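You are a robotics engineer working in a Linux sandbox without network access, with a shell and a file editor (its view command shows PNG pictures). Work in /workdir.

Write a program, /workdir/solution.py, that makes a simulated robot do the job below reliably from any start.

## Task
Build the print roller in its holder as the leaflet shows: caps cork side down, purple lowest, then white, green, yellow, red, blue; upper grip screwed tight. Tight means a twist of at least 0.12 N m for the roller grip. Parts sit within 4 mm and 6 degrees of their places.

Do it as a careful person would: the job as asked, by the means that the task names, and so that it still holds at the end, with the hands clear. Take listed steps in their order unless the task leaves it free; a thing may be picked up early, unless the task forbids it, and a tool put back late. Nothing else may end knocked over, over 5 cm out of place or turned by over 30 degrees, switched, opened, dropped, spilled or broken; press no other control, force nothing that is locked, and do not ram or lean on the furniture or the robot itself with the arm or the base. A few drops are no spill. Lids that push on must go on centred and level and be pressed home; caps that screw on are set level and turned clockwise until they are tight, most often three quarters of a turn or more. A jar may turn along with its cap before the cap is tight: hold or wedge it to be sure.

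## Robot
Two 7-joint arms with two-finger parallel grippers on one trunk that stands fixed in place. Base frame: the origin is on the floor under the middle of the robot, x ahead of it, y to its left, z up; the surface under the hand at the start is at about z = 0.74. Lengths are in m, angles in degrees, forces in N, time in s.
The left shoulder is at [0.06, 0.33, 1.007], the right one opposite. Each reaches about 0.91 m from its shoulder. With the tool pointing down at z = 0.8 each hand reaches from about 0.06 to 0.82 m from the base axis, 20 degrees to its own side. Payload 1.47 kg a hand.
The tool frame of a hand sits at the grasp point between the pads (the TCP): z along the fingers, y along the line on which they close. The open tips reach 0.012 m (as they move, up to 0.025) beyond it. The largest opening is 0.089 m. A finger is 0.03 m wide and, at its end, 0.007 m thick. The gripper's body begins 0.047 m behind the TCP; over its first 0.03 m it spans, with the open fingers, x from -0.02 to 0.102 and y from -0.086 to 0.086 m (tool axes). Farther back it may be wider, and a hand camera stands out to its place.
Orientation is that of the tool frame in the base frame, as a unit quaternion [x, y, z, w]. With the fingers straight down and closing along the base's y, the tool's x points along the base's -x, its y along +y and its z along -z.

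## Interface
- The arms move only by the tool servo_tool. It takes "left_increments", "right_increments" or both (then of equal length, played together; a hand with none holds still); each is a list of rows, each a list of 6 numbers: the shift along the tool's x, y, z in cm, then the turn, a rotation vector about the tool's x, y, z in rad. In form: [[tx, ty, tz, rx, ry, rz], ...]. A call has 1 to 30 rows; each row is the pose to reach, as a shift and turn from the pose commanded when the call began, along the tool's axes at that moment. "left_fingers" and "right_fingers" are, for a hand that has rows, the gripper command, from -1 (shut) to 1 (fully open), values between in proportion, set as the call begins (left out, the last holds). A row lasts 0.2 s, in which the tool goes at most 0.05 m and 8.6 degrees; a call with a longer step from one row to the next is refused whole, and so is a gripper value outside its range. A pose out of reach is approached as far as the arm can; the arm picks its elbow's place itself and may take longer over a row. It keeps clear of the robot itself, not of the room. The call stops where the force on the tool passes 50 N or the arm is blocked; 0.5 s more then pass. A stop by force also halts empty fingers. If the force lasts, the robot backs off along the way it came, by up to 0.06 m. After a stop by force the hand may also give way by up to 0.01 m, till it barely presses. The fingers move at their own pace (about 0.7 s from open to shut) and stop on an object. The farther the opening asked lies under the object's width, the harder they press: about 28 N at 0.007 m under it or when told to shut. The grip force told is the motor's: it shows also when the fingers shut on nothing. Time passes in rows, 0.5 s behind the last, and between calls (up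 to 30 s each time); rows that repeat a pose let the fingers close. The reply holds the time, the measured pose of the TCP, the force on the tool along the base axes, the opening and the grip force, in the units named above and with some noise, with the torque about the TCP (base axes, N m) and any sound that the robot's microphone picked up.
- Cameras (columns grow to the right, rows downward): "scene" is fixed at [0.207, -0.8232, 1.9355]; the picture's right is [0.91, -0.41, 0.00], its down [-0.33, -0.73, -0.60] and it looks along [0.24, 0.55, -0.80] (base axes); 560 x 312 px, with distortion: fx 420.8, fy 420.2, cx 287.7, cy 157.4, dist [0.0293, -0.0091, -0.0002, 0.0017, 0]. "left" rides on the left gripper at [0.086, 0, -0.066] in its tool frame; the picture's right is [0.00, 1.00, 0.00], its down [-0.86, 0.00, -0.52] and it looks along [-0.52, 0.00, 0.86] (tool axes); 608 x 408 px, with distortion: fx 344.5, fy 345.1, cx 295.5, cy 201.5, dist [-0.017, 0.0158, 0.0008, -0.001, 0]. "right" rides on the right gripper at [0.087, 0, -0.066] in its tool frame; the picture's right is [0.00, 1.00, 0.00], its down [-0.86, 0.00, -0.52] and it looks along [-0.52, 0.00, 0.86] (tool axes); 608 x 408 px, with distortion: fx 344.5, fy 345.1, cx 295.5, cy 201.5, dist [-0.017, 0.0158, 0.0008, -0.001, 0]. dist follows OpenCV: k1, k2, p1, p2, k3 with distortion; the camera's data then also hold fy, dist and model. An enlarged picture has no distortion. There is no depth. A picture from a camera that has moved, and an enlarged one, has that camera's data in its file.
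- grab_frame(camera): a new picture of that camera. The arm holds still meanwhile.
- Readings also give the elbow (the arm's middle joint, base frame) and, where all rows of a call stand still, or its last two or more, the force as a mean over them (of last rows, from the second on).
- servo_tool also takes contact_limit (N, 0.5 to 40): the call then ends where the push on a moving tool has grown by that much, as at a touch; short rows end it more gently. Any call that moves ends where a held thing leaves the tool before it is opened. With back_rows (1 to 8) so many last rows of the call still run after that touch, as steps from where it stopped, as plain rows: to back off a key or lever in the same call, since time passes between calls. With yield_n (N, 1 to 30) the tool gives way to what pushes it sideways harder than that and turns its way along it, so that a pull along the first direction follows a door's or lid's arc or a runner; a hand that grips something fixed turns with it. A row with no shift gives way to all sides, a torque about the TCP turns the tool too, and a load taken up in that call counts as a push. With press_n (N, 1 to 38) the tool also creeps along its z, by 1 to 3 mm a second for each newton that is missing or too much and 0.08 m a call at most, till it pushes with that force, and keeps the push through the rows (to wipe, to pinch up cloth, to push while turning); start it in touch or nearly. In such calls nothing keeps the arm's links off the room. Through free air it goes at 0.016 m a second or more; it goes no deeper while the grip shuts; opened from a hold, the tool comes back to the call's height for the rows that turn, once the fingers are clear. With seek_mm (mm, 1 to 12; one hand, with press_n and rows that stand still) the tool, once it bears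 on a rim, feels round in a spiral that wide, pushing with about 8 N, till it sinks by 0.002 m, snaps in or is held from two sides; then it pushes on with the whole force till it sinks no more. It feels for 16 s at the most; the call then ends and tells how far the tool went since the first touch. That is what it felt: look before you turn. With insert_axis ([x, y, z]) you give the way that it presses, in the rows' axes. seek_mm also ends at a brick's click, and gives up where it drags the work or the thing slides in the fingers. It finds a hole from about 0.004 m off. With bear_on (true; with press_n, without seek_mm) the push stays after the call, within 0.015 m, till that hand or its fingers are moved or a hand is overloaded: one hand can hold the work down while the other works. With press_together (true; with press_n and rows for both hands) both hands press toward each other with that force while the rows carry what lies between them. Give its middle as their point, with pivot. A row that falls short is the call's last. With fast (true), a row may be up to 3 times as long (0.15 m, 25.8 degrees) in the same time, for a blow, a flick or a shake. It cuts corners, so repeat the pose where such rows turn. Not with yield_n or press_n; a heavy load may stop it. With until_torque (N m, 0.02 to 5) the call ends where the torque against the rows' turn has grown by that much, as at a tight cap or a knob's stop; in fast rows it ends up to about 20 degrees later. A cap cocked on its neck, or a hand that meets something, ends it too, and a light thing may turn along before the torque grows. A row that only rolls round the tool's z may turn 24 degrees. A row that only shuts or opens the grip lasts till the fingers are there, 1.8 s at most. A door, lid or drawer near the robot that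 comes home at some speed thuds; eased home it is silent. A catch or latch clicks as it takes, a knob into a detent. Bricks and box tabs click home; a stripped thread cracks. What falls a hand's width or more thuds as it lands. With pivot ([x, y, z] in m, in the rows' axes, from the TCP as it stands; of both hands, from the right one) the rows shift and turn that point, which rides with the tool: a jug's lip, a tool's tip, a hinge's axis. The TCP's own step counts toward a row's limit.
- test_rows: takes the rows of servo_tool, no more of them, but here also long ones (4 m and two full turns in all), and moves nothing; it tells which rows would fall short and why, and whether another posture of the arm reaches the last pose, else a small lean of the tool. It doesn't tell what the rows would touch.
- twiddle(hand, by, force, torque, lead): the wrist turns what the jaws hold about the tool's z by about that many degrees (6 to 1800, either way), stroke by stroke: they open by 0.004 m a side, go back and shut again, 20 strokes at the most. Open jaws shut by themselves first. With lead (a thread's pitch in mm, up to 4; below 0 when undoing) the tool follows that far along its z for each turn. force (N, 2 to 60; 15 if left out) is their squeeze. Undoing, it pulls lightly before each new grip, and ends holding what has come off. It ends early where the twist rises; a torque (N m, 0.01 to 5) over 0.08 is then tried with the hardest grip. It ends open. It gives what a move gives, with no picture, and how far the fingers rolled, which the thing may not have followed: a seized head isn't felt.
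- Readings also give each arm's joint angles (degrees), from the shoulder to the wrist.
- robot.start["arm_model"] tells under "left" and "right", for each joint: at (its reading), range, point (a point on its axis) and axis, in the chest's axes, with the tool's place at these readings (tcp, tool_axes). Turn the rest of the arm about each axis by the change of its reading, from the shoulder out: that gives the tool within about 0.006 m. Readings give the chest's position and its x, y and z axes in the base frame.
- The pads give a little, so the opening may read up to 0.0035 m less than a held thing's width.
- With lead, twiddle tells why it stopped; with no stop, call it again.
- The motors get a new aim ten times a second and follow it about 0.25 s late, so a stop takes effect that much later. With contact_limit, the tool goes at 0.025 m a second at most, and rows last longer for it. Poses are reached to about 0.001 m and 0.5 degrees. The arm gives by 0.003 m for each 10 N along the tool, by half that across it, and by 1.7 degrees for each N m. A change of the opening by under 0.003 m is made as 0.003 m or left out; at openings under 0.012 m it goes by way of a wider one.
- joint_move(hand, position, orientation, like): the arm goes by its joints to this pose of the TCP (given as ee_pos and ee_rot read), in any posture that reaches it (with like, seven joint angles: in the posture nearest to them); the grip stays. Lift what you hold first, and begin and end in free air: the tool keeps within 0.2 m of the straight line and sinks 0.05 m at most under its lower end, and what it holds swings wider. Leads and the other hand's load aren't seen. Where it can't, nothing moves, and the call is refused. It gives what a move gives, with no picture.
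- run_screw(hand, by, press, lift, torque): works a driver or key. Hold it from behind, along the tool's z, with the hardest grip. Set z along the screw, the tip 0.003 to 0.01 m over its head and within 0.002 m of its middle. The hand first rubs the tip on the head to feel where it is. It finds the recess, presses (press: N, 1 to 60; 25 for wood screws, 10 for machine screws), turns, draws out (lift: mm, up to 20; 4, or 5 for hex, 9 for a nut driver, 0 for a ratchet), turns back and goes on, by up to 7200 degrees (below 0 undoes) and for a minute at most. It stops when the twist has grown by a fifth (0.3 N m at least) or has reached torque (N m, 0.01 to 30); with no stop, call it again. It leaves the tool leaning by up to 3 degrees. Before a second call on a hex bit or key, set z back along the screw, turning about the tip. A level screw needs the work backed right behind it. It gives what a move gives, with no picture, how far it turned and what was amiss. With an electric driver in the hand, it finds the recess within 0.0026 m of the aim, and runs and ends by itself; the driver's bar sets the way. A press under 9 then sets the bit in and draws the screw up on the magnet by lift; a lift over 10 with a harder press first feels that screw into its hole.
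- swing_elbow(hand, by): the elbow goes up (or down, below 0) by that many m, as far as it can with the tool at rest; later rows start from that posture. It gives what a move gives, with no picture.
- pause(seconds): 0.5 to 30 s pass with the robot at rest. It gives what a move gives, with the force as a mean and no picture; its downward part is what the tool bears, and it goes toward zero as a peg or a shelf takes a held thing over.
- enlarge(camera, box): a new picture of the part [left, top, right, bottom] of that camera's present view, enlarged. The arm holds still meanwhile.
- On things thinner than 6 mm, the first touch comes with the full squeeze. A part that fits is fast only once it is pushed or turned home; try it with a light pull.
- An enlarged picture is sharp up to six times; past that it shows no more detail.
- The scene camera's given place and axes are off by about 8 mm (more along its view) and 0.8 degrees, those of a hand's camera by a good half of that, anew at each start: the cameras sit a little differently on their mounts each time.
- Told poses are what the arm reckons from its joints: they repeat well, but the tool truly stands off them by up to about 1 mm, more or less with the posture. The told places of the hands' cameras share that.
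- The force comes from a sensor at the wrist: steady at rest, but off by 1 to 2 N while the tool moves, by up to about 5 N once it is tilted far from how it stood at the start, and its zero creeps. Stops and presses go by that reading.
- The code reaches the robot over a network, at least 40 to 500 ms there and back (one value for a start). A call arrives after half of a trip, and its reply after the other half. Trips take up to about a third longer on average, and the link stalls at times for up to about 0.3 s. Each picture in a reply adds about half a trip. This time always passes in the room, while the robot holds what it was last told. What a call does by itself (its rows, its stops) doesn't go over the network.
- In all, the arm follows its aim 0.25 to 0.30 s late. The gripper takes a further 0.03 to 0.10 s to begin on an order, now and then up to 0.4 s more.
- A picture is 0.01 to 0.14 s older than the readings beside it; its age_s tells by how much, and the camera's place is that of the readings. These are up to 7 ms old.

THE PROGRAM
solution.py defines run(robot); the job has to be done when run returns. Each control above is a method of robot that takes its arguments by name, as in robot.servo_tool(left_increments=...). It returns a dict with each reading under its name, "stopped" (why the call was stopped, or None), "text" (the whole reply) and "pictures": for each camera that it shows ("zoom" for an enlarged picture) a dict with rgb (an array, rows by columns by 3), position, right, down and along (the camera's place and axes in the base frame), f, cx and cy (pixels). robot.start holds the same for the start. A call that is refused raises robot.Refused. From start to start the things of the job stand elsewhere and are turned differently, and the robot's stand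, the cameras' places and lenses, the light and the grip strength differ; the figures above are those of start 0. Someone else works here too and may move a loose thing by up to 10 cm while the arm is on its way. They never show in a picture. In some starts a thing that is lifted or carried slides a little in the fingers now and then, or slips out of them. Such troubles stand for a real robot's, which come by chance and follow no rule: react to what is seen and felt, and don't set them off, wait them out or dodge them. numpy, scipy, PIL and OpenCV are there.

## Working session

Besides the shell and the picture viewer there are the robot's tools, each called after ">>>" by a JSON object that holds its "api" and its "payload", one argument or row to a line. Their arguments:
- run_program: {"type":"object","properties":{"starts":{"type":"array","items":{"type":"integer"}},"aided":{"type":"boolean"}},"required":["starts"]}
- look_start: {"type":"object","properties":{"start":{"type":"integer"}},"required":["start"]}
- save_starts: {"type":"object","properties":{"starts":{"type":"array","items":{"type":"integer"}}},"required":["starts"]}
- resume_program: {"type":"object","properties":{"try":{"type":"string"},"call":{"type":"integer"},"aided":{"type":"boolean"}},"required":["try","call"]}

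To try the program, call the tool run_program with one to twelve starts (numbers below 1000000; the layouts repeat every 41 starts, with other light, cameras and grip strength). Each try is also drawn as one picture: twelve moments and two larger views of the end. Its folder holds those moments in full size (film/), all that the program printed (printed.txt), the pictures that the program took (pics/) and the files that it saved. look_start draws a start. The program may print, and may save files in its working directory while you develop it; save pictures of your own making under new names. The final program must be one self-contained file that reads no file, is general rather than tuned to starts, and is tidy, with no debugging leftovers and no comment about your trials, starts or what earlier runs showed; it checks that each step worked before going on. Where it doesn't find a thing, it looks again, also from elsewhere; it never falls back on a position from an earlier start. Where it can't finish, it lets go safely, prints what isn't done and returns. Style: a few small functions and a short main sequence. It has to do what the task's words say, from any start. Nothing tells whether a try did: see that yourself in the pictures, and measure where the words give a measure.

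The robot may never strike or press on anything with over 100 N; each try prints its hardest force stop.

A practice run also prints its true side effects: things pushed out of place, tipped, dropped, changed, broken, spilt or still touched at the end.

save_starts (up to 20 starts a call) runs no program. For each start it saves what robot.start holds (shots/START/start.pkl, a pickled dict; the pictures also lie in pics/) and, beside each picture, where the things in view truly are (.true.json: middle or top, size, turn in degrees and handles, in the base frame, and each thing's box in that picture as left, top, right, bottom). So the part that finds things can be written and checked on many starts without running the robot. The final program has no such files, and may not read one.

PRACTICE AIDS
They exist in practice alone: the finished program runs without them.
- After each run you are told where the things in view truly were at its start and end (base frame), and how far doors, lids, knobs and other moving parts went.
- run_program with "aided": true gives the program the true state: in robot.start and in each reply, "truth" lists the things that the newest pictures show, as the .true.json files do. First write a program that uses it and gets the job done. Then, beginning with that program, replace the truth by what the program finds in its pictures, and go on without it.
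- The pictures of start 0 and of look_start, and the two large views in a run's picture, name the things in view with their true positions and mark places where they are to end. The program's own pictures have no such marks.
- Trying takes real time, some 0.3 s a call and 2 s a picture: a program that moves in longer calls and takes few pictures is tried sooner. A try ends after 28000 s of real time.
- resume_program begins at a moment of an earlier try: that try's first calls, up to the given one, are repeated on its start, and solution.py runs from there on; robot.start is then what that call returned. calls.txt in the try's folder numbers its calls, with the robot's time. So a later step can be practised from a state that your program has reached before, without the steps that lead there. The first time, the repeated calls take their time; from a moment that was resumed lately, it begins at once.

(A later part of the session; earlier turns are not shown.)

```bash
cd /workdir && cat src/d_find.py src/e_arm.py
```

```text
# ---------------------------------------------------------------- finding things on the table

TABLE = 0.74
CELL = 2 * MM
ANY = (-99, 999)
TINTS = {  # ranges of hue, saturation, and brightness against the table around
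    "purple": ((245, 290), (0.3, 1), ANY), "white": (ANY, (0, 0.22), (1.2, 99)),
    "green": ((110, 165), (0.3, 1), ANY), "yellow": ((39, 70), (0.2, 1), ANY),
    "red": ((-20, 13), (0.35, 1), ANY), "blue": ((195, 240), (0.3, 1), ANY),
    "wood": ((17, 63), (0.17, 0.66), ANY), "dark": (ANY, (0, 0.35), (0, 0.78))}


class Stance:
    """A way for a thing to rest on the table: its pose at the origin and its tinted patches."""

    def __init__(self, pose, patches, yaws=(0,)):
        self.pose, self.patches, self.yaws = pose, patches, yaws

    @functools.cache
    def stencil(self, shape):
        """Weights, seen from above, that are positive on the shape and negative on a band round it."""
        span = np.arange(-60, 61) * CELL
        back = inverse(self.pose)
        points = carried(back, [(x, y, -MM) for x in span for y in span])
        inside = shape.hides(points, carried(back, 9 * UP)).reshape(len(span), -1).astype(np.float32)
        band = cv2.dilate(inside, np.ones((9, 9))) - cv2.dilate(inside, np.ones((3, 3)))
        edge = 60 - int(np.hypot(*(np.argwhere(band) - 60).T).max().clip(max=60))
        return (inside / inside.sum() - band / band.sum())[edge:121 - edge, edge:121 - edge]


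class Kind:
    def __init__(self, name, shape, stances=(), width=0):
        self.name, self.shape, self.stances, self.width = name, shape, stances, width * MM


class Thing:
    def __init__(self, kind, pose):
        self.kind, self.shape, self.pose = kind, kind.shape, pose

    @property
    def middle(self):
        return carried(self.pose, self.shape.middle)

    def distance(self, points):
        return self.shape.distance(carried(inverse(self.pose), points))

    def balls(self, low=0.0, high=None):
        """Balls (x, y, z, radius) that cover the thing between these heights on its axis."""
        heights = np.linspace(low, high or self.shape.length, int(self.shape.length / 0.02) + 2)
        return np.column_stack([carried(self.pose, np.outer(heights, UP)), np.full(len(heights), self.shape.radius)])


def upright(shape, tint, yaws=(0,)):
    return Stance(np.eye(4), [(tint, shape)], yaws)


def lying(patches, height, middle, dip, step):
    """The axis along x and a flat up, with the point at middle on the axis at this height (mm)."""
    pose = shift(z=height * MM) @ turn("y", 90 + dip) @ turn("z", 30) @ shift(z=-middle * MM)
    return Stance(pose, patches, range(0, 360, step))


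def cap_kind(tint):
    return Kind(f"{tint} cap", CAP, [upright(CAP, tint)], 41)


AXLE_PATCHES = [("wood", Shape([HANDLE])), ("white", Shape([ROD]))]
KINDS = {kind.name: kind for kind in [
    Kind("holder", HOLDER, [upright(Shape([(PLATE, 0, 8, circle(56))]), "blue", range(-90, 90, 10))]),
    Kind("axle rest", REST, [upright(REST, "wood", range(0, 180, 4))]),
    Kind("axle", AXLE, [lying(AXLE_PATCHES, 23, 104.5, 0, 3)], 7.6),
    Kind("core", CORE, [upright(CORE, "dark")], 16),
    *map(cap_kind, ["purple", "white", "green", "yellow", "red", "blue"]),
    Kind("cork ring", RING, [upright(RING, "wood")], 31),
    Kind("end disc", DISC, [upright(DISC, "dark")], 36),
    Kind("upper grip", GRIP, [lying([("wood", GRIP)], 11, 35, 0, 10), upright(GRIP, "wood")], 22),
    Kind("bottle cap", BOTTLE_CAP, [upright(BOTTLE_CAP, tint) for tint in ("white", "yellow", "purple")])]}


class Plan:
    """The table from above, as a wide view shows it; rows run along x and columns along y."""

    def __init__(self, view):
        self.view = view
        grid = np.mgrid[0.22:1.05:CELL, -0.75:0.75:CELL].transpose(1, 2, 0)
        points = np.dstack([grid, np.full(grid.shape[:2], TABLE + 10 * MM)])
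        coarse = view.shows(points[::4, ::4].reshape(-1, 3)).reshape(points[::4, ::4, 0].shape)
        rows, columns = np.nonzero(coarse)
        crop = np.s_[4 * rows.min():4 * rows.max(), 4 * columns.min():4 * columns.max()]
        self.points, self.shown = points[crop], coarse.repeat(4, 0).repeat(4, 1)[crop]
        rgb = view.sample(cv2.GaussianBlur(view.rgb, (0, 0), 0.6), view.project(self.points))
        table = np.median(rgb[self.shown], 0)
        self.grey = np.where(self.shown, rgb.mean(2), table.mean())
        hue, saturation, _ = cv2.split(cv2.cvtColor((rgb / table).astype(np.float32), cv2.COLOR_RGB2HSV))
        around = cv2.medianBlur(self.grey.astype(np.uint8), 41)
        colours = (hue + 30) % 360 - 30, saturation, self.grey / (around + 1.0)
        self.tinted = {tint: np.all([(low <= value) & (value <= high) for value, (low, high) in zip(colours, ranges)],
                                    0).astype(np.float32) * self.shown for tint, ranges in TINTS.items()}

    def matches(self, stance):
        """The scores and poses of the places where the stance's patches match."""
        scores = np.mean([[cv2.filter2D(self.tinted[tint], -1, turned(stance.stencil(shape), yaw),
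                                        borderType=cv2.BORDER_CONSTANT) for yaw in stance.yaws]
                          for tint, shape in stance.patches], 0)
        best = scores.max(0)
        while best.max() > 0.45:
            row, column = np.unravel_index(best.argmax(), best.shape)
            yaw = stance.yaws[scores[:, row, column].argmax()]
            yield best[row, column], shift(*self.points[row, column, :2], TABLE) @ turn("z", yaw) @ stance.pose
            best[max(0, row - 12):row + 13, max(0, column - 12):column + 13] = 0

    def cover(self, stance, pose):
        """The share of each patch that has its tint here, for the patches in sight."""
        eye, corner = self.view.pose[:3, 3], self.points[0, 0]
        for tint, shape in stance.patches:
            points = carried(pose, shape.inner_points())
            points = points[self.view.shows(points)]
            if len(points) > 0.7 * len(shape.inner_points()):
                seen = eye + (points - eye) * (corner[2] - eye[2]) / (points[:, 2:] - eye[2])
                yield self.view.sample(self.tinted[tint], (seen - corner)[None, :, 1::-1] / CELL).mean()

    def lines(self, mask, length):
        """The points of the mask that lie in straight runs of this length (x, y in cells)."""
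        wide = cv2.dilate(mask.astype(np.uint8), np.ones((3, 3)))
        return self.points[cv2.morphologyEx(wide, cv2.MORPH_OPEN, np.ones(length), borderValue=0) > 0]


def turned(image, degrees):
    middle = (len(image) - 1) / 2
    return cv2.warpAffine(image, cv2.getRotationMatrix2D((middle, middle), degrees, 1), image.shape)


def fit_resting(view, shape, pose, reach, yaws=(0,)):
    """Fits a thing that rests near this pose; returns its pose and the confirmed share of its edges."""
    spot = shift(*carried(pose, shape.middle))
    start = best_overlap(view, shape, [spot @ turn("z", yaw) @ inverse(spot) @ pose for yaw in yaws], reach)
    return fit_edges(view, shape, start, start, shift(*carried(start, shape.middle)), [5, 5, 0.3, 0.2, 0.2, 5])


def spot(plans, kind, count, known):
    """Up to count things of this kind, the surest first, apart from the known things."""
    sightings = []
    for plan, stance in itertools.product(plans, kind.stances):
        for score, pose in itertools.islice(plan.matches(stance), count + 3):
            yaws = range(0, 60, 10) if len(stance.yaws) == 1 else (-3, 0, 3)
            pose, share = fit_resting(plan.view, kind.shape, pose, 8 * MM, yaws)
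            covers = [cover for other in plans for cover in other.cover(stance, pose)]
            sightings.append((score * share * np.sum(covers) / (len(covers) + 0.1), Thing(kind, pose)))
    found = []
    for worth, thing in sorted(sightings, key=lambda sighting: -sighting[0]):
        others = found + [other for other in known if {kind.name, other.kind.name} != {"axle", "axle rest"}]
        if worth > 0.2 and all(other.distance(thing.middle[None]) > 8 * MM for other in others):
            thing.worth = worth
            found.append(thing)
    return found[:count]


def leaflet_foot(plans, holder):
    """Points (x, y) on the leaflets' lower edges: long, sharp steps from the table to white."""
    steps = [plan.lines(np.roll(plan.grey, -2, 0) > 1.3 * np.roll(plan.grey, 2, 0).clip(np.median(plan.grey)), (1, 30))
             for plan in plans]
    points = np.vstack(steps)[:, :2]
    points = np.unique(points[points[:, 0] > holder.middle[0] + 0.14].round(2), axis=0)
    return points[points[:, 0] < points[:, 0].min(initial=9) + 0.05]


def wall_side(plans):
    """The y of the wooden trim where the table meets the wall on the left."""
    trim = np.vstack([plan.lines(plan.tinted["wood"], (100, 1)) for plan in plans])[:, 1]
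    return trim[trim > 0.42].min(initial=0.68)

# ---------------------------------------------------------------- the arms

class Trouble(Exception):
    """A step did not work."""


HOME = np.array([3, -42, 0, 136, 0, 66, 0]) * DEG
CAMERA = shift(0.086, 0, -0.066) @ turn("y", -31.1) @ turn("z", 90)
FULL_OPENING = 0.089


def tip_length(opening):
    """How far the finger tips reach beyond the TCP; they swing forward as they close."""
    return np.sqrt(0.054 ** 2 - ((opening - 0.018) / 2) ** 2) - 0.029


def finger_shape(opening):
    gap, tip = opening / 2 / MM, tip_length(opening) / MM
    blocks = [(15.5, 0, 7.5, tip - 45, tip + 0.5), (9, 7, 13, tip - 45, tip - 7), (11, 2, 40, -70, tip - 38)]
    return Shape([(rectangle(-half, half, *sorted([side * (gap + inner), side * (gap + outer)])), low, high)
                  for half, inner, outer, low, high in blocks for side in (-1, 1)])


def hand_balls(opening):
    """Balls (x, y, z, radius) that cover the hand, in the tool frame."""
    gap, tip = opening / 2 / MM, tip_length(opening) / MM
    half = [(x, gap + 4, tip - back, 4.5) for x in (-10.5, 0, 10.5) for back in (4.5, 14, 26, 38)]
    half += [(0, gap + 8, tip - 24, 9), (0, gap + 10, tip - 44, 13), (0, gap + 28, -66, 18),
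             (0, 30, -70, 25), (0, 22, -100, 32), (0, 14, -130, 38)]
    middle = [(0, 0, -70, 25), (-40, 0, -83, 21), (-40, 0, -103, 21), (88, 0, -68, 22), (66, 0, -85, 11),
              (48, 0, -98, 11), (0, 0, -165, 55), (0, 0, -210, 52), (0, 0, -250, 52)]
    return np.array(half + [(x, -y, z, radius) for x, y, z, radius in half] + middle) * MM


def placed(pose, balls):
    return np.column_stack([carried(pose, balls[:, :3]), balls[:, 3]])


class Chain:
    """An arm's kinematics, from the model that the robot tells."""

    def __init__(self, start, side):
        model = start["arm_model"][side]
        chest = frame(np.array(start["chest axes"]).T, start["chest position"])
        self.zero, self.range = np.array(model["at"]) * DEG, np.array(model["range"]) * DEG
        self.points = carried(chest, model["point"])
        self.axes = np.array(model["axis"]) @ chest[:3, :3].T
        self.axes /= np.linalg.norm(self.axes, axis=1, keepdims=True)
        self.tool = chest @ frame(np.array(model["tool_axes"]).T, model["tcp"])
        self.shoulder = self.points[0]

    def forward(self, joints):
        """The tool's pose, and each joint's point and axis."""
        pose, points, axes = np.eye(4), [], []
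        for point, axis, angle in zip(self.points, self.axes, joints - self.zero):
            points.append(pose[:3, :3] @ point + pose[:3, 3])
            axes.append(pose[:3, :3] @ axis)
            swing = rotation_by(axis * angle)
            pose = pose @ frame(swing, point - swing @ point)
        return pose @ self.tool, np.array(points), np.array(axes)

    def solve(self, target, joints, ease=0.0):
        """Joints near the given ones that reach the target, or None. Ease draws them to a plain posture."""
        low, high = self.range[:, 0] + 6 * DEG, self.range[:, 1] - 6 * DEG
        low[3] = 27 * DEG
        for count in range(60):
            pose, points, axes = self.forward(joints)
            miss = np.r_[target[:3, 3] - pose[:3, 3], 0.2 * cv2.Rodrigues(target[:3, :3] @ pose[:3, :3].T)[0][:, 0]]
            easing = ease if count < 25 else 0.0
            if not easing and np.linalg.norm(miss) < 0.2 * MM:
                return joints
            rates = np.vstack([np.cross(axes, pose[:3, 3] - points).T, 0.2 * axes.T])
            back = rates.T @ np.linalg.inv(rates @ rates.T + 1e-5 * np.eye(6))
            pull = -easing * joints * [0.3, 0, 1, 0, 0.3, 0, 0.1]
            change = back @ miss + pull - back @ (rates @ pull)
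            joints = np.clip(joints + change * min(1, 0.3 / np.abs(change).max()), low, high)
        return None

    def postures(self, target):
        """Elbow-up postures that reach the target, the plainest first."""
        way = target[:3, 3] - 0.247 * target[:3, 2] - self.shoulder
        if np.linalg.norm(way) > 0.725:
            return
        swing = heading(way) * self.axes[0, 2]
        for roll, bend in ((0, 30), (0, -30), (80, 50), (-80, 50), (140, 60), (-140, 60)):
            seed = np.array([swing, 15, 0, 110, roll, bend, 0]) * DEG
            pose, _, axes = self.forward(seed)
            twist = np.arctan2(np.cross(pose[:3, 1], target[:3, 1]) @ axes[6], pose[:3, 1] @ target[:3, 1])
            seed[6] = np.clip(twist, -160 * DEG, 160 * DEG)
            joints = self.solve(target, seed, ease=0.3)
            if joints is not None and (abs(joints / DEG - [0, 0, 0, 0, roll, 0, 0])[:5:2] < [110, 75, 100]).all():
                yield joints

    def balls(self, joints, hand):
        """Balls that cover the forearm and the hand."""
        pose, points, _ = self.forward(joints)
        forearm = np.column_stack([np.linspace(points[3], points[5], 6), np.linspace(0.075, 0.06, 6)])
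        return np.vstack([forearm, placed(pose, hand)])


class Arm:
    """One arm with its hand and camera; it keeps the last readings and the pose last commanded."""

    def __init__(self, robot, side):
        self.robot, self.side = robot, side
        self.chain = Chain(robot.start, side)
        self.mount, self.mount_error = CAMERA, np.eye(4)
        self.held, self.in_hand = None, None
        self.note(robot.start)

    def note(self, reply, aim=None):
        def read(name):
            return np.array(reply[f"{self.side}_{name}"], float)

        self.pose = frame(Rotation.from_quat(read("ee_rot")).as_matrix(), read("ee_pos"))
        self.joints, self.opening = read("joint angles") * DEG, float(read("opening"))
        self.force, self.moment = read("ft_force"), read("moment")
        arrived = aim is not None and not reply["stopped"] and self.gap_to(aim) < 3 * MM
        self.aim = aim if arrived else self.pose
        return reply

    def gap_to(self, target):
        step = as_step(inverse(self.pose) @ target)
        return np.linalg.norm(step[:3]) + 0.08 * np.linalg.norm(step[3:])

    def balls(self, joints):
        """Balls that cover the forearm, the hand and what it holds."""
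        load = [Thing(self.held.kind, self.in_hand).balls()] if self.held else []
        return self.chain.balls(joints, np.vstack([hand_balls(self.opening)] + load))

    def play(self, poses, opening=None, **options):
        """Moves the tool through these poses; returns why it stopped, or None."""
        if opening is not None:
            options[f"{self.side}_fingers"] = float(np.clip(2 * opening / FULL_OPENING - 1, -1, 1))
        for first in range(0, len(poses), 30):
            batch = poses[first:first + 30]
            rows = [as_step(inverse(self.aim) @ pose) * [100, 100, 100, 1, 1, 1] for pose in batch]
            options[f"{self.side}_increments"] = np.array(rows).tolist()
            stopped = self.note(self.robot.servo_tool(**options), batch[-1])["stopped"]
            if stopped:
                return stopped
        return None

    def slide(self, target, pace=0.03, **options):
        """Moves the tool in a straight line, by pace a row; returns why it stopped, or None."""
        start, step = self.aim, as_step(inverse(self.aim) @ target)
        count = int(max(np.linalg.norm(step[:3]) / pace, np.linalg.norm(step[3:]) / (6 * DEG))) + 1
        stopped = self.play([start @ nudge(step * (k + 1) / count) for k in range(count)], **options)
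        if stopped:
            done = as_step(inverse(start) @ self.pose)[:3] @ step[:3] / (step[:3] @ step[:3] + 1e-12)
            self.aim = start @ nudge(step * np.clip(done, 0, 1))
        return stopped

    def rock(self, point, degrees):
        """Rolls the tool once round a cone about the point while it pushes down a little."""
        pivot, start = shift(*point), self.aim
        rolls = [np.array([np.cos(k * np.pi / 6), np.sin(k * np.pi / 6), np.sin(k * np.pi / 3)]) * min(1, k / 2, 8 - k / 2)
                 for k in range(17)]
        self.play([shift(z=-4 * MM) @ pivot @ frame(rotation_by(roll * degrees * DEG)) @ inverse(pivot) @ start
                   for roll in rolls])
        self.aim = shift(z=-4 * MM) @ start

    def settle(self, target):
        """Comes down on the target from above, and again until the readings agree with it."""
        for _ in range(5):
            self.slide(shift(z=8 * MM) @ target)
            self.slide(target, pace=5 * MM)
            if np.linalg.norm((self.pose - target)[:2, 3]) < 0.45 * MM:
                return
            self.aim = frame(self.aim[:3, :3], self.pose[:3, 3])

    def set_fingers(self, opening):
        self.play([self.aim] * 2, opening)

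    def swing(self, joints):
        """Goes by the joints to a posture; returns why it stopped, or None."""
        target = self.chain.forward(joints)[0]
        try:
            reply = self.robot.joint_move(hand=self.side, position=target[:3, 3].tolist(), like=(joints / DEG).tolist(),
                                          orientation=Rotation.from_matrix(target[:3, :3]).as_quat().tolist())
            return self.note(reply, target)["stopped"]
        except self.robot.Refused:  # as where two joints line up: the same way then goes in rows
            way = np.linspace(self.joints, joints, int(abs(joints - self.joints).sum() / (4 * DEG)) + 2)
            return self.play([self.chain.forward(posture)[0] for posture in way[1:]])

    def look(self, at=None, screens=()):
        """A picture from the hand's camera, enlarged on the balls (x, y, z, radius) if any are given."""
        if at is None:
            picture = self.robot.grab_frame(camera=self.side)["pictures"][self.side]
        else:
            picture = self.robot.enlarge(camera=self.side, box=self.box_round(np.array(at)))["pictures"]["zoom"]
        view = View(picture, self.mount_error, screens)
        view.tool = view.told @ inverse(self.mount)
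        view.screens.append(Thing(Kind("fingers", finger_shape(self.opening)), view.tool))
        return view

    def box_round(self, balls):
        picture = self.robot.start["pictures"][self.side]
        size = np.array(picture["rgb"].shape[1::-1])
        local = carried(inverse(self.pose @ self.mount @ self.mount_error), balls[:, :3])
        pixels = np.array([picture["cx"], picture["cy"]]) + picture["f"] * local[:, :2] / local[:, 2:]
        radii = picture["f"] * balls[:, 3:] / local[:, 2:]
        low, high = (pixels - radii).min(0), (pixels + radii).max(0)
        half = size * np.clip(((high - low) / size).max(), 1 / 6, 0.98) / 2
        middle = np.clip((low + high) / 2, half, size - half)
        return [int(edge) for edge in np.r_[middle - half, middle + half]]
```

```bash
cd /workdir && cat src/f_bench.py src/h_main.py dev.py
```

```text
# ---------------------------------------------------------------- the bench: what stands where, and moving about it

SURVEY = [(0.56, 0.03), (0.68, 0.28), (0.46, 0.28)]
WIDER_SURVEY = [(0.38, 0.1), (0.72, 0.1), (0.74, 0.33), (0.5, 0.36)]


class Bench:
    def __init__(self, robot):
        self.arms = [Arm(robot, "left"), Arm(robot, "right")]
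        self.loose, self.built = [], []
        self.floor = TABLE + CORE.length  # until the first survey, anything may stand up to this height
        self.foot, self.wall = np.zeros((0, 2)), 0.46

    def clearance(self, balls, ignore=()):
        """The least gap between the balls and the room or its things."""
        points, radii = balls[:, :3], balls[:, 3]
        x, y, z = points.T
        leaflets = np.maximum(0.85 * (self.foot[:, :1] + 0.6 * (z - TABLE) - x), abs(self.foot[:, 1:] - y) - 5 * MM)
        above = z - self.floor + np.where(radii < 5 * MM, 8 * MM, 0)  # finger tips may skim the table
        gaps = [above, self.wall - y, leaflets.min(0, initial=9)]
        for thing in self.loose + self.built:
            bounds = np.linalg.norm(points - thing.middle, axis=1) - thing.shape.length / 2 - thing.shape.radius
            if thing not in ignore and (bounds - radii).min() < 0.03:
                gaps.append(thing.distance(points))
        return (np.min(gaps, 0) - radii).min()

    def passable(self, arm, route):
        """Whether the straight ways in joint space between these postures are free."""
        ends = [self.clearance(arm.balls(route[k])) for k in (0, -1)]
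        for leg, (first, last) in enumerate(zip(route, route[1:])):
            for share in np.linspace(0, 1, int(abs(last - first).max() * 40) + 2):
                least = min([0.02] + [gap + way * 0.04 for gap, way in zip(ends, (leg + share, len(route) - 1 - leg - share))])
                if self.clearance(arm.balls(first + share * (last - first))) < least - 6 * MM:
                    return False
        return True

    def travel(self, arm, goal):
        """Takes the arm to a posture by the lowest free route, with the other arm out of the way."""
        for other in self.arms:
            if other is not arm and goal is not HOME and abs(other.joints - HOME).max() > 15 * DEG:
                self.travel(other, HOME)
        for via, height in itertools.product(([], [HOME]), (0, 0.86, 0.93, 1.0, 1.07, 1.14)):
            stops = [raised(arm, arm.joints, height), *via, raised(arm, goal, height), goal]
            route = [arm.joints] + [stop for stop, before in zip(stops, [arm.joints] + stops) if stop is not before]
            if self.passable(arm, route):
                for stop in route[1:]:
                    stopped = arm.swing(stop)
                    if stopped:
                        raise Trouble(f"the {arm.side} arm was stopped on its way: {stopped}")
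                return
        raise Trouble(f"the {arm.side} arm has no free way")

    def posture(self, arm, poses, ignore=(), opening=None, margin=2 * MM):
        """Joints for the first pose, from which the tool can slide through the others; or None."""
        hand = hand_balls(opening or arm.opening)
        for first in itertools.islice(arm.chain.postures(poses[0]), 2):
            joints = first
            for pose in poses:
                joints = arm.chain.solve(pose, joints)
                if joints is None or self.clearance(arm.chain.balls(joints, hand), ignore) < margin:
                    break
            else:
                return first
        return None

    def views_from(self, arm, places):
        """Wide views straight down from these places (x, and y toward the arm's own side)."""
        for x, y in places:
            joints = self.posture(arm, [shift(x, y * np.sign(arm.chain.shoulder[1]), 1.09) @ leaning(0, 31)])
            if joints is not None:
                self.travel(arm, joints)
                yield arm.look(screens=self.built[1:])

    def look_at(self, balls, ways):
        """An enlarged view of the balls from the first of these offsets that a camera can reach."""
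        point = balls[:, :3].mean(0)
        arms = sorted(self.arms, key=lambda arm: np.linalg.norm(arm.pose[:3, 3] - point))
        for arm, way, aside, lean in itertools.product(arms, ways, (0, -30, 30, -60, 60), (45, 31, 58, 15, 0)):
            tool = leaning(heading(point - arm.chain.shoulder) + aside, lean)
            right, down, ahead = -(tool @ CAMERA)[:3, :3].T @ way
            if abs(right) < 0.55 * ahead and -0.4 * ahead < down < 0.05 * ahead:
                joints = self.posture(arm, [shift(*point + way - (tool @ CAMERA)[:3, 3]) @ tool], margin=0.02)
                if joints is not None:
                    self.travel(arm, joints)
                    return arm.look(balls)
        raise Trouble("no camera gets a clear view")

    def survey(self, names):
        """Looks the table over for the named parts and for what else stands on it; if parts lack, from more places."""
        plans = []
        for places in (SURVEY, WIDER_SURVEY):
            plans += [Plan(view) for arm in self.arms for view in self.views_from(arm, places)]
            if self.floor > TABLE:
                self.floor, self.foot, self.wall = TABLE, leaflet_foot(plans, self.built[0]), wall_side(plans)
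            self.loose = []
            for name, kind in KINDS.items():
                count = {"axle rest": 1, "bottle cap": 9}.get(name, names.count(name))
                self.loose += spot(plans, kind, count, self.built[:1] + self.loose) if count else []
            if sum(thing.kind.name in names for thing in self.loose) == len(names):
                break


def raised(arm, joints, height):
    """The posture with the tool lifted to this height, and drawn in as far as that needs."""
    pose = arm.chain.forward(joints)[0]
    inward = (arm.chain.shoulder - pose[:3, 3]) * [1, 1, 0]
    for share in (0, 0.07, 0.15) if pose[2, 3] < height - 0.02 else ():
        lifted = arm.chain.solve(shift(*inward * share) @ shift(z=height - pose[2, 3]) @ pose, joints)
        if lifted is not None:
            return lifted
    return joints


def calibrate(bench, arm):
    """Finds the holder, and from its looks on several sides how the hand's camera truly sits."""
    sightings = (spot([Plan(view)], KINDS["holder"], 1, []) for view in bench.views_from(arm, SURVEY + WIDER_SURVEY))
    holder = next(itertools.chain.from_iterable(sightings), None)
    if holder is None:
        raise Trouble("the holder is not in sight")
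    top, views, seen, mounts = carried(holder.pose, HOLDER.length * UP), [], [], []
    for aside, lean in ((-45, 12), (45, 12), (35, 50), (0, 31), (-35, 50)):
        tool = leaning(heading(top - arm.chain.shoulder) + aside, lean)
        eye = top - (tool @ CAMERA)[:3, :3] @ [0, -0.03, 0.26]
        joints = bench.posture(arm, [shift(*eye - (tool @ CAMERA)[:3, 3]) @ tool])
        if joints is not None:
            bench.travel(arm, joints)
            view = arm.look(holder.balls())
            depths = [shift(*view.pose[:3, 2] * depth * MM) @ holder.pose for depth in range(-18, 19, 4)]
            pose = best_overlap(view, HOLDER, depths, 12 * MM)
            for _ in range(2):
                pose, share = fit_edges(view, HOLDER, pose, pose, pose, [8, 8, 8, 2, 2, 2])
            if share > 0.65:
                views.append(view)
                seen.append(inverse(view.pose) @ pose)
                mounts.append(as_step(inverse(CAMERA) @ inverse(arm.pose) @ view.told))
    if len(views) < 3:
        raise Trouble(f"the {arm.side} camera does not show the holder well")

    def stand(values):
        return shift(*holder.pose[:3, 3]) @ nudge(np.r_[values[6:9], 0, 0, values[9] + heading(holder.pose[:3, 0]) * DEG])

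    def misses(values):
        steps = [as_step(inverse(stand(values)) @ view.told @ nudge(values[:6]) @ pose) for view, pose in zip(views, seen)]
        return np.r_[(np.array(steps) / np.repeat([0.5 * MM, 0.1 * DEG], 3)).ravel(),
                     values[:6] / np.repeat([5 * MM, 0.5 * DEG], 3), (stand(values)[2, 3] - TABLE) / (0.5 * MM)]

    values = least_squares(misses, np.zeros(10), x_scale=MM, loss="soft_l1").x
    arm.mount, arm.mount_error = CAMERA @ nudge(np.mean(mounts, 0)), nudge(values[:6])
    bench.built = [Thing(holder.kind, stand(values))]


# ---------------------------------------------------------------- the job

ORDER = ["axle", "core", "purple cap", "cork ring", "white cap", "cork ring", "green cap", "cork ring", "yellow cap",
         "cork ring", "red cap", "cork ring", "blue cap", "end disc", "upper grip"]


def take(bench, things):
    """Picks one of the things up so that it can go on; if it rests awkwardly, it is first set down another way."""
    kind = things[0].kind
    for _ in range(4):
        for thing in things:
            if kind.shape is GRIP:
                find_hole(bench, thing)
            way = plan_pick(bench, thing, lambda arm, in_hand: plan_entry(bench, arm, kind, in_hand) is not None)
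            if way:
                pick(bench, thing, *way)
                return way[0]
        for stance in sorted(kind.stances, key=lambda stance: -stance.pose[2, 2]):
            way = plan_pick(bench, thing, lambda arm, in_hand: plan_rest(bench, arm, thing, in_hand, stance))
            if way:
                pick(bench, thing, *way)
                set_down(bench, way[0], stance)
                break
    raise Trouble(f"the hands have no way to the {kind.name}")


def add_part(bench, name):
    things = [thing for thing in bench.loose if thing.kind.name == name]
    if not things:
        raise Trouble(f"the {name} is not in sight")
    put_on(bench, take(bench, sorted(things, key=lambda thing: np.linalg.norm(thing.middle - bench.built[0].middle))))
    if not seated(bench, KINDS[name]):
        raise Trouble(f"the {name} is not in its place")


def missing(bench):
    return ORDER[len(bench.built[1:]):]


def free_hands(bench):
    """Sets down what a hand still holds, and opens the fingers."""
    for arm in bench.arms:
        arm.note(arm.robot.pause(seconds=1))
        if holds(arm):
            stances = [stance for stance in arm.held.kind.stances if plan_rest(bench, arm, arm.held, arm.in_hand, stance)]
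            set_down(bench, arm, (stances or arm.held.kind.stances)[0])
        arm.held = None
        arm.set_fingers(0.06)


def take_stock(bench):
    """Finds out afresh what is built and where the other parts are."""
    free_hands(bench)
    if bench.floor > TABLE:
        for arm in bench.arms:
            arm.swing(HOME)
        for arm in bench.arms:
            calibrate(bench, arm)
    elif missing(bench):
        seated(bench, KINDS[missing(bench)[0]])
    if missing(bench):
        bench.survey(missing(bench))


def run(robot):
    bench, undone = Bench(robot), None
    for _ in range(12):
        try:
            take_stock(bench)
            for name in missing(bench):
                add_part(bench, name)
            tighten(bench)
            undone = None
            break
        except (Trouble, robot.Refused) as trouble:
            print(f"Setback: {trouble}.")
            undone = [f"putting the {name} on" for name in missing(bench)] + ["tightening the upper grip"]
    try:
        free_hands(bench)
        for arm in bench.arms:
            bench.travel(arm, HOME)
    except (Trouble, robot.Refused) as trouble:
        print(f"The arms stay where they are: {trouble}.")
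    print("Not done: " + ", ".join(undone) + "." if undone else "The roller is built and its upper grip is tight.")


# ================= development suffix
import pickle, time, sys, traceback
np.set_printoptions(precision=1, suppress=True, linewidth=200)
LOG = []
STATE = dict(n=0, robot=None, t=0)
def _st(pose): return as_step(pose) / np.repeat([MM, DEG], 3)
_fit = fit_edges
def fit_edges(view, shape, start, expected, pivot, spread):
    pose, share = _fit(view, shape, start, expected, pivot, spread)
    who = sys._getframe(1).f_code.co_name
    if who == 'fit_resting': who = sys._getframe(2).f_code.co_name
    if who not in ('spot',):
        if who != 'calibrate':
            print(f'   fit {who} #{view.n} share {share:.2f}', _st(inverse(pivot) @ pose @ inverse(expected) @ pivot))
        im = np.ascontiguousarray(getattr(view, 'drawn', view.rgb[:, :, ::-1]).copy())
        for p in view.outline(shape, pose)[1]:
            cv2.circle(im, (int(p[0] * 8), int(p[1] * 8)), 7, (255, 0, 255), -1, cv2.LINE_AA, 3)
        view.drawn = im
        cv2.imwrite(f'fit_{view.n:03d}.jpg', im)
        LOG.append(dict(who=who, n=view.n, shape=next((k for k, v in globals().items() if v is shape), None), start=start, expected=expected, pivot=pivot, spread=spread, pose=pose, share=share))
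    return pose, share
_look = Arm.look
def look(self, at=None, screens=()):
    view = _look(self, at, screens)
    view.n = STATE['n']
    LOG.append(dict(who='look', n=view.n, side=self.side, pose=view.pose, told=view.told, tool=view.tool, opening=self.opening, zoom=at is not None,
                    held=self.held and (self.held.kind.name, self.in_hand.copy()), built=[(t.kind.name, t.pose.copy()) for t in STATE['bench'].built]))
    return view
Arm.look = look
class Spy:
    def __init__(s, robot): s.robot = robot; s.start = robot.start
    def __getattr__(s, name):
        f = getattr(s.robot, name)
        if name == 'Refused': return f
        def call(**kw):
            r = f(**kw); STATE['n'] += 1
            STATE['t'] = r.get('time_s', STATE['t'])
            if r.get('stopped') or 'sound' in r['text'] or 'hear' in r['text']:
                print('  !', STATE['n'], name, (r.get('stopped') or '')[:90], [l for l in r['text'].split('\n') if 'sound' in l or 'hear' in l])
            if 'truth' in r: STATE['truth'] = r['truth']
            return r
        return call
def trace(name, info=lambda r, *a, **k: ''):
    owner, attr = (globals()[name.split('.')[0]], name.split('.')[1]) if '.' in name else (None, name)
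    f = getattr(owner, attr) if owner else globals()[attr]
    def g(*a, **k):
        n0, c0 = STATE['n'], time.process_time()
        try: r = f(*a, **k)
        except Exception as e:
            print(f'{name} [{n0}-{STATE["n"]}] RAISED {e!r}'); raise
        print(f'{name} [{n0}-{STATE["n"]}] t={STATE["t"]:.0f} cpu={time.process_time() - c0:.1f}', info(r, *a, **k))
        return r
    setattr(owner, attr, g) if owner else globals().__setitem__(attr, g)
def _tl(t): return f'az {facing(t):.0f} lean {np.degrees(np.arccos(-t[2, 2])) * np.sign(t[2, 0]):.0f}'
_init = Bench.__init__
def init(self, robot): STATE['bench'] = self; _init(self, robot)
Bench.__init__ = init
trace('calibrate', lambda r, b, a: (_st(a.mount_error), _st(inverse(CAMERA) @ a.mount), _st(b.built[0].pose)))
trace('Bench.survey', lambda r, b, *a, **k: ' '.join(f'{t.kind.name[:6]}({t.middle[0]:.3f},{t.middle[1]:.3f}|{t.worth:.2f})' for t in b.loose if t.shape is not BOTTLE_CAP) + f' foot {b.foot.min(0, initial=9) * 1000} {b.foot.max(0, initial=0) * 1000} wall {b.wall:.3f}')
trace('plan_pick', lambda r, b, t, *a: (t.kind.name, r and (r[0].side, _tl(r[1]), r[2] / DEG)))
trace('pick', lambda r, b, t, arm, *a: (t.middle * 1000, f'opening {arm.opening * 1000:.1f}'))
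trace('line_up', lambda r, b, arm: (_tl(r), arm.joints / DEG, _st(inverse(r) @ arm.pose)))
trace('lower', lambda r, b, arm: (r, arm.force))
trace('Arm.rock')
trace('set_down', lambda r, b, arm, st: b.loose[-1].middle * 1000)
trace('find_hole', lambda r, b, g: heading(g.pose[:3, 2]))
trace('rise_of', lambda r, b, p, *a: (p.kind.name, r and round(r * 1000, 1)))
trace('screw', lambda r, a, d: (r, a.pose[:3, 3] * 1000, a.joints[6] / DEG))
trace('tighten')
_add = add_part
def add_part(bench, name):
    LOG.append(dict(who='state', n=STATE['n'], name=name, built=[(t.kind.name, t.pose.tolist()) for t in bench.built], loose=[(t.kind.name, t.pose.tolist()) for t in bench.loose],
                    foot=bench.foot.tolist(), wall=float(bench.wall), mounts=[(a.mount.tolist(), a.mount_error.tolist()) for a in bench.arms]))
    print(f'== {name} at call {STATE["n"]}')
    return _add(bench, name)
def restore(robot, S):
    b = Bench(robot); b.floor = TABLE; b.foot = np.array(S['foot']).reshape(-1, 2); b.wall = S['wall']
    b.built = [Thing(KINDS[n], np.array(p)) for n, p in S['built']]; b.loose = [Thing(KINDS[n], np.array(p)) for n, p in S['loose']]
    for a, (m, e) in zip(b.arms, S['mounts']): a.mount, a.mount_error = np.array(m), np.array(e)
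    robot.start['pictures'] = {s: dict(rgb=np.zeros((408, 608, 3)), cx=c[0], cy=c[1], f=c[2]) for s, c in S['cams'].items()}
    return b
_run = run
def run(robot):
    try: _run(Spy(robot))
    except Exception: print(traceback.format_exc()[-900:])
    pickle.dump(LOG, open('log.pkl', 'wb'))
```

```bash
cd /workdir && cat src/g_hand.py
```

```text
# ---------------------------------------------------------------- taking things up

def pinch(spot, azimuth, lean, depth, width):
    """The tool's pose with the pads on both sides of the spot, and their lowest corner depth below it."""
    slope, side = np.tan(max(abs(lean), 1) * DEG), 1 if lean >= 0 else -1
    back = min(15 * MM, depth / 2 * (1 / slope - slope))
    corner = shift(*spot) @ turn("z", azimuth) @ shift(-side * back, 0, -depth)
    return corner @ leaning(0, lean) @ shift(side * 15 * MM, 0, -tip_length(width))


def grasps(thing):
    """The ways to take a thing as it rests: a cost, and the tool's pose."""
    shape, axis = thing.shape, thing.pose[:3, 2]
    low = TABLE + 1.8 * MM
    if shape.length < 0.02:
        height, azimuths, leans = shape.length / 2, range(0, 360, 15), (40, 47, 32, 54, 24, 15)
    elif abs(axis[2]) > 0.7:
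        height = shape.length - 12 * MM if axis[2] > 0 else 12 * MM
        low = carried(thing.pose, height * UP)[2] - (40 if shape is GRIP else 20) * MM
        azimuths = heading(thing.pose[:3, 0]) + np.arange(0, 360, 60)
        leans = (0,) if shape is GRIP else (30, 20, 40, 50, 10)
    elif shape is AXLE:
        height, azimuths, leans = 100 * MM, [heading(axis)], (-15, -8, -22, 0)
        low = max(low, carried(thing.pose, height * UP)[2] - 11 * MM)
    else:
        height, azimuths, leans = 0.68 * shape.length, [heading(axis), heading(-axis)], (0, 15, -15, 30, -25, 45, 55)
    spot = carried(thing.pose, height * UP)
    for (rank, lean), azimuth in itertools.product(enumerate(leans), azimuths):
        yield rank, pinch(spot, azimuth, lean, spot[2] - low, thing.kind.width)


def facing(tool):
    """The heading of the side that the camera is on or, with the camera below, of the fingers."""
    return heading(tool[:3, 0] + tool[:3, 2] * (1 if tool[2, 0] > 0 else 3))


def twist_cost(arm, tool):
    return abs(wrapped(facing(tool) - heading(tool[:3, 3] - arm.chain.shoulder))) / 25


def effort(arm, tool):
    return twist_cost(arm, tool) + 15 * np.linalg.norm(tool[:3, 3] - arm.chain.shoulder)


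def aside_from(tool, back, aside, up):
    """The tool's pose moved away from its camera's side, along its closing line, and up (mm)."""
    across = np.cross(tool[:3, 1], UP)
    return shift(*(back * across / np.linalg.norm(across) + aside * tool[:3, 1] + up * UP) * MM) @ tool


def spread_for(thing):
    """The opening with which the fingers pass over a thing."""
    return thing.kind.width + 16 * MM


def plan_pick(bench, thing, can_place):
    """The best arm and grasp after which can_place(arm, in_hand) holds, with the posture to look from."""
    opening, options = spread_for(thing), []
    ignore = [thing] + [other for other in bench.loose if other.shape is REST and thing.shape is AXLE]
    for rank, tool in grasps(thing):
        gap = bench.clearance(placed(tool, hand_balls(opening)), ignore)
        crowding = max(0, 9 * MM - gap) / MM
        if gap > 2 * MM:
            options += [(rank + crowding + effort(arm, tool), arm, tool) for arm in bench.arms]
    for _, arm, tool in sorted(options, key=lambda option: option[0]):
        joints = bench.posture(arm, [aside_from(tool, 20, 0, 55), shift(z=0.05) @ tool, tool], ignore, opening)
        if joints is not None and can_place(arm, inverse(tool) @ thing.pose):
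            return arm, tool, joints
    return None


def pick(bench, thing, arm, tool, joints):
    """Looks at the thing from close by, closes on it and lifts it."""
    bench.travel(arm, joints)
    arm.set_fingers(spread_for(thing))
    view = arm.look(thing.balls() + [0, 0, 0, 12 * MM], bench.built)
    yaws = range(-30, 30, 6) if thing.shape in (CAP, DISC, CORE) else (-3, 0, 3)
    thing.pose, share = fit_resting(view, thing.shape, thing.pose, 10 * MM, yaws)
    if share < 0.35:
        raise Trouble(f"the {thing.kind.name} is not where it was")
    tool = min((pose for _, pose in grasps(thing)), key=lambda pose: np.linalg.norm(as_step(inverse(tool) @ pose)[3:]))
    arm.slide(shift(z=30 * MM) @ tool)
    if arm.slide(tool, pace=4 * MM, contact_limit=4):
        arm.slide(shift(z=0.05) @ arm.pose)
        raise Trouble(f"the fingers touched something beside the {thing.kind.name}")
    arm.set_fingers(thing.kind.width - 9 * MM)
    bench.loose.remove(thing)
    arm.held, arm.in_hand = thing, inverse(arm.pose) @ thing.pose
    arm.in_hand[1, 3] -= carried(arm.in_hand, thing.shape.middle)[1]
    arm.slide(shift(z=0.05) @ arm.aim, pace=0.01)
    check_hold(arm)


def holds(arm):
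    return arm.held is not None and abs(arm.opening - arm.held.kind.width) < 5 * MM


def check_hold(arm):
    if not holds(arm):
        raise Trouble(f"the {arm.held.kind.name} is not in the fingers")


def way_out(tool):
    """Where the open hand draws back to: along the fingers or, from high over the roller, up and aside."""
    return tool @ (shift(-0.05, 0, -0.03) if tool[2, 2] < -0.98 and tool[2, 3] > 0.97 else shift(z=-0.09))


def let_go(arm, opening):
    arm.set_fingers(opening)
    arm.held = None
    arm.slide(way_out(arm.aim), pace=0.015)


def see_held(arm, view):
    """Measures how the thing sits in the fingers."""
    shape, expected = arm.held.shape, view.tool @ arm.in_hand
    pads = view.tool @ shift(z=15 * MM)
    guesses = [pads @ turn("y", tilt) @ inverse(pads) @ expected for tilt in (0, -4, 4)]
    start = best_overlap(view, shape, guesses, 5 * MM)
    pose, share = fit_edges(view, shape, start, expected, pads, [2, 1, 2, 1, 3, 2])
    if share < 0.4:
        raise Trouble(f"the {arm.held.kind.name} does not show in the fingers")
    arm.in_hand, arm.held.pose = inverse(view.tool) @ pose, pose


# ---------------------------------------------------------------- putting them on

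def seat_for(bench, kind):
    """What the part goes on, and how high on that its lower end comes to rest."""
    if kind.shape is AXLE:
        return bench.built[0], 8 * MM
    if kind.shape in (CORE, GRIP):
        return bench.built[1], (70 if kind.shape is CORE else 199) * MM
    return bench.built[2], 8 * MM + sum(part.shape.length for part in bench.built[3:])


def entries(bench, kind):
    """The part's poses just over the top of what is built, in each turn that fits."""
    base = seat_for(bench, kind)[0]
    top = max(carried(part.pose, part.shape.length * UP)[2] for part in bench.built)
    over = base.pose @ shift(z=top - base.pose[2, 3] + 3 * MM)
    return [over @ turn("z", yaw) for yaw in range(0, 360, 20 if kind.shape in (RING, GRIP) else 60)]


def plan_entry(bench, arm, kind, in_hand):
    """The posture from which to look at the part and its place, or None."""
    base, height = seat_for(bench, kind)
    if kind.shape is GRIP and in_hand[2, 2] > -0.98:
        return None
    for entry in sorted(entries(bench, kind), key=lambda entry: twist_cost(arm, entry @ inverse(in_hand))):
        tool = entry @ inverse(in_hand)
        low = shift(z=base.pose[2, 3] + height - entry[2, 3]) @ tool
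        poses = [aside_from(tool, 25, 40 * np.sign(-arm.chain.shoulder[1]), 12), shift(z=8 * MM) @ tool, low]
        joints = bench.posture(arm, poses + [way_out(low)], bench.built, kind.width)
        if joints is not None:
            return joints
    return None


def see_base(bench, base, view):
    """Measures where the top of the holder, axle or core is; the last two have play in the socket."""
    socket = shift(*carried(bench.built[0].pose, 27 * MM * UP))
    upright = shift(*socket[:2, 3], base.pose[2, 3]) @ turn("z", heading(base.pose[:3, 0]))
    view.screens += [part for part in bench.built if part is not base and part.shape is not HOLDER]
    yaws = range(-30, 30, 5) if base.shape is CORE else (0,)
    top = TOPS[base.shape]
    start = best_overlap(view, top, [upright @ turn("z", yaw) for yaw in yaws], 5 * MM)
    spread = [2, 2, 0.5, 0.1, 0.1, 0.3] if base.shape is HOLDER else [1, 1, 0.3, 0.7, 0.7, 10]
    expected = shift(*upright[:3, 3] - start[:3, 3]) @ start
    base.pose, share = fit_edges(view, top, start, expected, socket, spread)
    if share < 0.3:
        raise Trouble(f"the {base.kind.name} does not show in its place")


def line_up(bench, arm):
    """Brings the held part just over its place, measured in one picture; returns the tool's pose there."""
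    kind = arm.held.kind
    base = seat_for(bench, kind)[0]
    joints = plan_entry(bench, arm, kind, arm.in_hand)
    if joints is None:
        raise Trouble(f"the {kind.name} cannot be brought over its place")
    bench.travel(arm, joints)
    check_hold(arm)
    arm.held.pose = arm.pose @ arm.in_hand
    ends = np.vstack([arm.held.balls(high=min(0.07, kind.shape.length)), base.balls(low=base.shape.length - 0.02)])
    view = arm.look(ends + [0, 0, 0, 5 * MM])
    see_held(arm, view)
    view.screens.append(arm.held)
    see_base(bench, base, view)
    entry = max(entries(bench, kind), key=lambda pose: pose[:3, 0] @ arm.held.pose[:3, 0])
    tool = entry @ inverse(arm.in_hand)
    arm.settle(tool)
    return tool


def lower(bench, arm):
    """Lowers the held part on to its seat, or as far as the hand clears the rod; returns whether it went in."""
    base, height = seat_for(bench, arm.held.kind)
    tool, down = arm.aim, -base.pose[:3, 2]
    level = carried(inverse(base.pose), (tool @ arm.in_hand)[:3, 3])[2]
    depth = level - height - MM
    body = np.array([ball for ball in hand_balls(arm.opening) if ball[2] < -0.04])
    while bench.clearance(placed(shift(*down * depth) @ tool, body)) < 5 * MM:
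        depth -= 2 * MM
    entered = min(depth, level - base.shape.length + {CORE: 16, GRIP: 5.5}.get(arm.held.shape, 9) * MM)
    for degrees in (3, 4, 0):
        if not arm.slide(shift(*down * entered) @ tool, pace=1.5 * MM, contact_limit=4) or sunk(arm, tool) > entered - 3 * MM:
            arm.slide(shift(*down * depth) @ tool, pace=5 * MM, contact_limit=6)
            return True
        check_hold(arm)
        if degrees:
            arm.rock((arm.pose @ arm.in_hand)[:3, 3], degrees)
    arm.slide(shift(z=5 * MM) @ tool, pace=0.01)
    return False


def sunk(arm, tool):
    return tool[2, 3] - arm.pose[2, 3]


def put_on(bench, arm):
    """Puts the held part in its place; the upper grip gets its first turns on the thread."""
    for _ in range(3):
        line_up(bench, arm)
        if lower(bench, arm):
            if arm.held.shape is GRIP:
                arm.play([arm.aim @ turn("z", angle) for angle in range(20, 101, 20)], press_n=4, until_torque=TWIST)
                screw(arm, 360)
            return let_go(arm, spread_for(arm.held))
    raise Trouble(f"the {arm.held.kind.name} does not go on")


def rise_of(bench, part, base, height):
    """Looks at a part from the side; returns how far it stands above its seat, or None if it is not there."""
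    ways = [turn("z", aside)[:3, :3] @ [-0.14, 0, 0.2] for aside in (0, -35, 35)]
    view = bench.look_at(part.balls(high=min(part.shape.length, 0.08)) + [0, 0, 0, 12 * MM], ways)
    view.screens += bench.built[1:] if part.shape.length < 0.02 else bench.built[:1]
    yaws = range(-30, 30, 6) if part.shape in (CORE, CAP, DISC, GRIP) else (0,)
    start = best_overlap(view, part.shape, [part.pose @ turn("z", yaw) for yaw in yaws], 4 * MM)
    expected = shift(*part.pose[:3, 3] - start[:3, 3]) @ start
    part.pose, share = fit_edges(view, part.shape, start, expected, expected, [1, 1, 2, 1, 1, 10])
    return carried(inverse(base.pose), part.pose[:3, 3])[2] - height if share > 0.5 else None


def seated(bench, kind):
    """Whether the next part sits in its place; if so, it counts as built."""
    base, height = seat_for(bench, kind)
    thread = 3 * MM if kind.shape is GRIP else 0
    part = Thing(kind, base.pose @ shift(z=height + thread))
    bench.loose.append(part)
    rise = rise_of(bench, part, base, height)
    if rise is None or abs(rise - thread) > 3 * MM + thread / 2:
        return False
    bench.built.append(bench.loose.pop())
    return True


# ---------------------------------------------------------------- the thread

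PITCH = 1.25  # mm a turn
TWIST = 0.22  # N m; from 0.12 on the grip counts as tight


def screw(arm, degrees):
    """Turns the upper grip clockwise stroke by stroke, and the open hand back; returns whether the twist rose."""
    axis = arm.aim[:2, 3]
    reply = arm.note(arm.robot.twiddle(hand=arm.side, by=degrees, lead=PITCH, torque=TWIST))
    centred = shift(*axis, arm.pose[2, 3]) @ leaning(heading(arm.pose[:3, 0]), 0)
    back = -60 * round(arm.joints[6] / DEG / 60) * np.sign(arm.chain.axes[6] @ arm.chain.tool[:3, 2])
    arm.play([centred @ turn("z", angle) for angle in np.linspace(0, back, int(abs(back) / 7) + 2)])
    return "twist" in (reply["stopped"] or "")


def tighten(bench):
    """Takes the upper grip from above, screws it home, and measures the twist that it bears."""
    grip = bench.built[-1]
    for arm, tool in sorted(((arm, tool) for arm in bench.arms for _, tool in grasps(grip)), key=lambda way: effort(*way)):
        joints = bench.posture(arm, [way_out(tool), tool], bench.built)
        if joints is not None:
            break
    else:
        raise Trouble("the hands have no way to the upper grip")
    arm.set_fingers(0.07)
    bench.travel(arm, joints)
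    if arm.slide(tool, pace=5 * MM, contact_limit=4):
        raise Trouble("the fingers touched the upper grip too soon")
    any(screw(arm, 720) for _ in range(4))
    unloaded = arm.moment[2]
    arm.set_fingers(grip.kind.width - 9 * MM)
    arm.play([arm.aim @ turn("z", angle) for angle in range(1, 21)], until_torque=TWIST)
    arm.note(arm.robot.pause(seconds=0.5))
    twist = arm.moment[2] - unloaded
    let_go(arm, 0.07)
    rise = rise_of(bench, grip, *seat_for(bench, grip.kind))
    print(f"The upper grip bears a twist of {twist:.2f} N m.")
    if twist < 0.14 or rise is None or rise > 2.5 * MM:
        raise Trouble("the upper grip is not screwed tight")


# ---------------------------------------------------------------- setting things down

def plan_rest(bench, arm, thing, in_hand, stance):
    """A free spot for this arm to set the thing down in this stance: the posture over it and the thing's pose."""
    resting = shift(z=TABLE) @ stance.pose
    resting = min((resting @ turn("z", roll) for roll in range(0, 360, 15)), key=lambda pose: (pose @ inverse(in_hand))[2, 2])
    if (placed(resting @ inverse(in_hand), hand_balls(spread_for(thing))) @ [0, 0, 1, -1]).min() < TABLE - 3 * MM:
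        return None
    side = np.sign(arm.chain.shoulder[1])
    spots = [np.array([x, y * side, 0]) for x in np.arange(0.46, 0.71, 0.06) for y in np.arange(0, 0.43, 0.06)]
    others = [other for other in bench.loose + bench.built if other is not thing]
    for spot in sorted(spots, key=lambda spot: np.linalg.norm(spot - [0.6, 0.27 * side, 0])):
        yaw = heading(spot - arm.chain.shoulder) - facing(resting @ inverse(in_hand))
        pose = shift(*spot) @ turn("z", yaw) @ resting
        if min(other.distance(Thing(thing.kind, pose).balls()[:, :3]).min() for other in others) > 0.06:
            tool = pose @ inverse(in_hand)
            joints = bench.posture(arm, [shift(z=0.05) @ tool, tool, tool @ shift(z=-0.09)], [thing], spread_for(thing))
            if joints is not None:
                return joints, pose
    return None


def set_down(bench, arm, stance):
    """Sets the held thing on a free spot of the table."""
    thing = arm.held
    place = plan_rest(bench, arm, thing, arm.in_hand, stance)
    if place is None:
        raise Trouble(f"there is no room to set the {thing.kind.name} down")
    bench.travel(arm, place[0])
    check_hold(arm)
    see_held(arm, arm.look(Thing(thing.kind, arm.pose @ arm.in_hand).balls() + [0, 0, 0, 8 * MM]))
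    tool = place[1] @ inverse(arm.in_hand)
    arm.slide(shift(z=10 * MM) @ tool, pace=0.01)
    arm.slide(shift(z=-3 * MM) @ tool, pace=1.5 * MM, contact_limit=2.5)
    let_go(arm, spread_for(thing))
    thing.pose = place[1]
    bench.loose.append(thing)


def find_hole(bench, grip):
    """Looks at one end of the upper grip, and turns its model so that the hole is where it truly is."""
    axis = grip.pose[:3, 2]
    ways = [0.22 * UP] if abs(axis[2]) > 0.7 else [0.17 * UP + 0.16 * axis * sign for sign in (-1, 1)]
    view = bench.look_at(grip.balls() + [0, 0, 0, 12 * MM], ways)
    swap = shift(z=GRIP.length) @ turn("x", 180)
    toward = grip.pose if axis @ (view.pose[:3, 3] - grip.middle) < 0 else grip.pose @ swap
    toward, share = fit_resting(view, GRIP, toward, 8 * MM, (-4, 0, 4))
    if share < 0.45:
        raise Trouble("the upper grip is not where it was")
    hole = fit_edges(view, GRIP_HOLE, toward, toward, toward, [0.3, 0.3, 0.5, 0.1, 0.1, 0.1])[1] > 0.5
    grip.pose = toward if hole else toward @ swap
```

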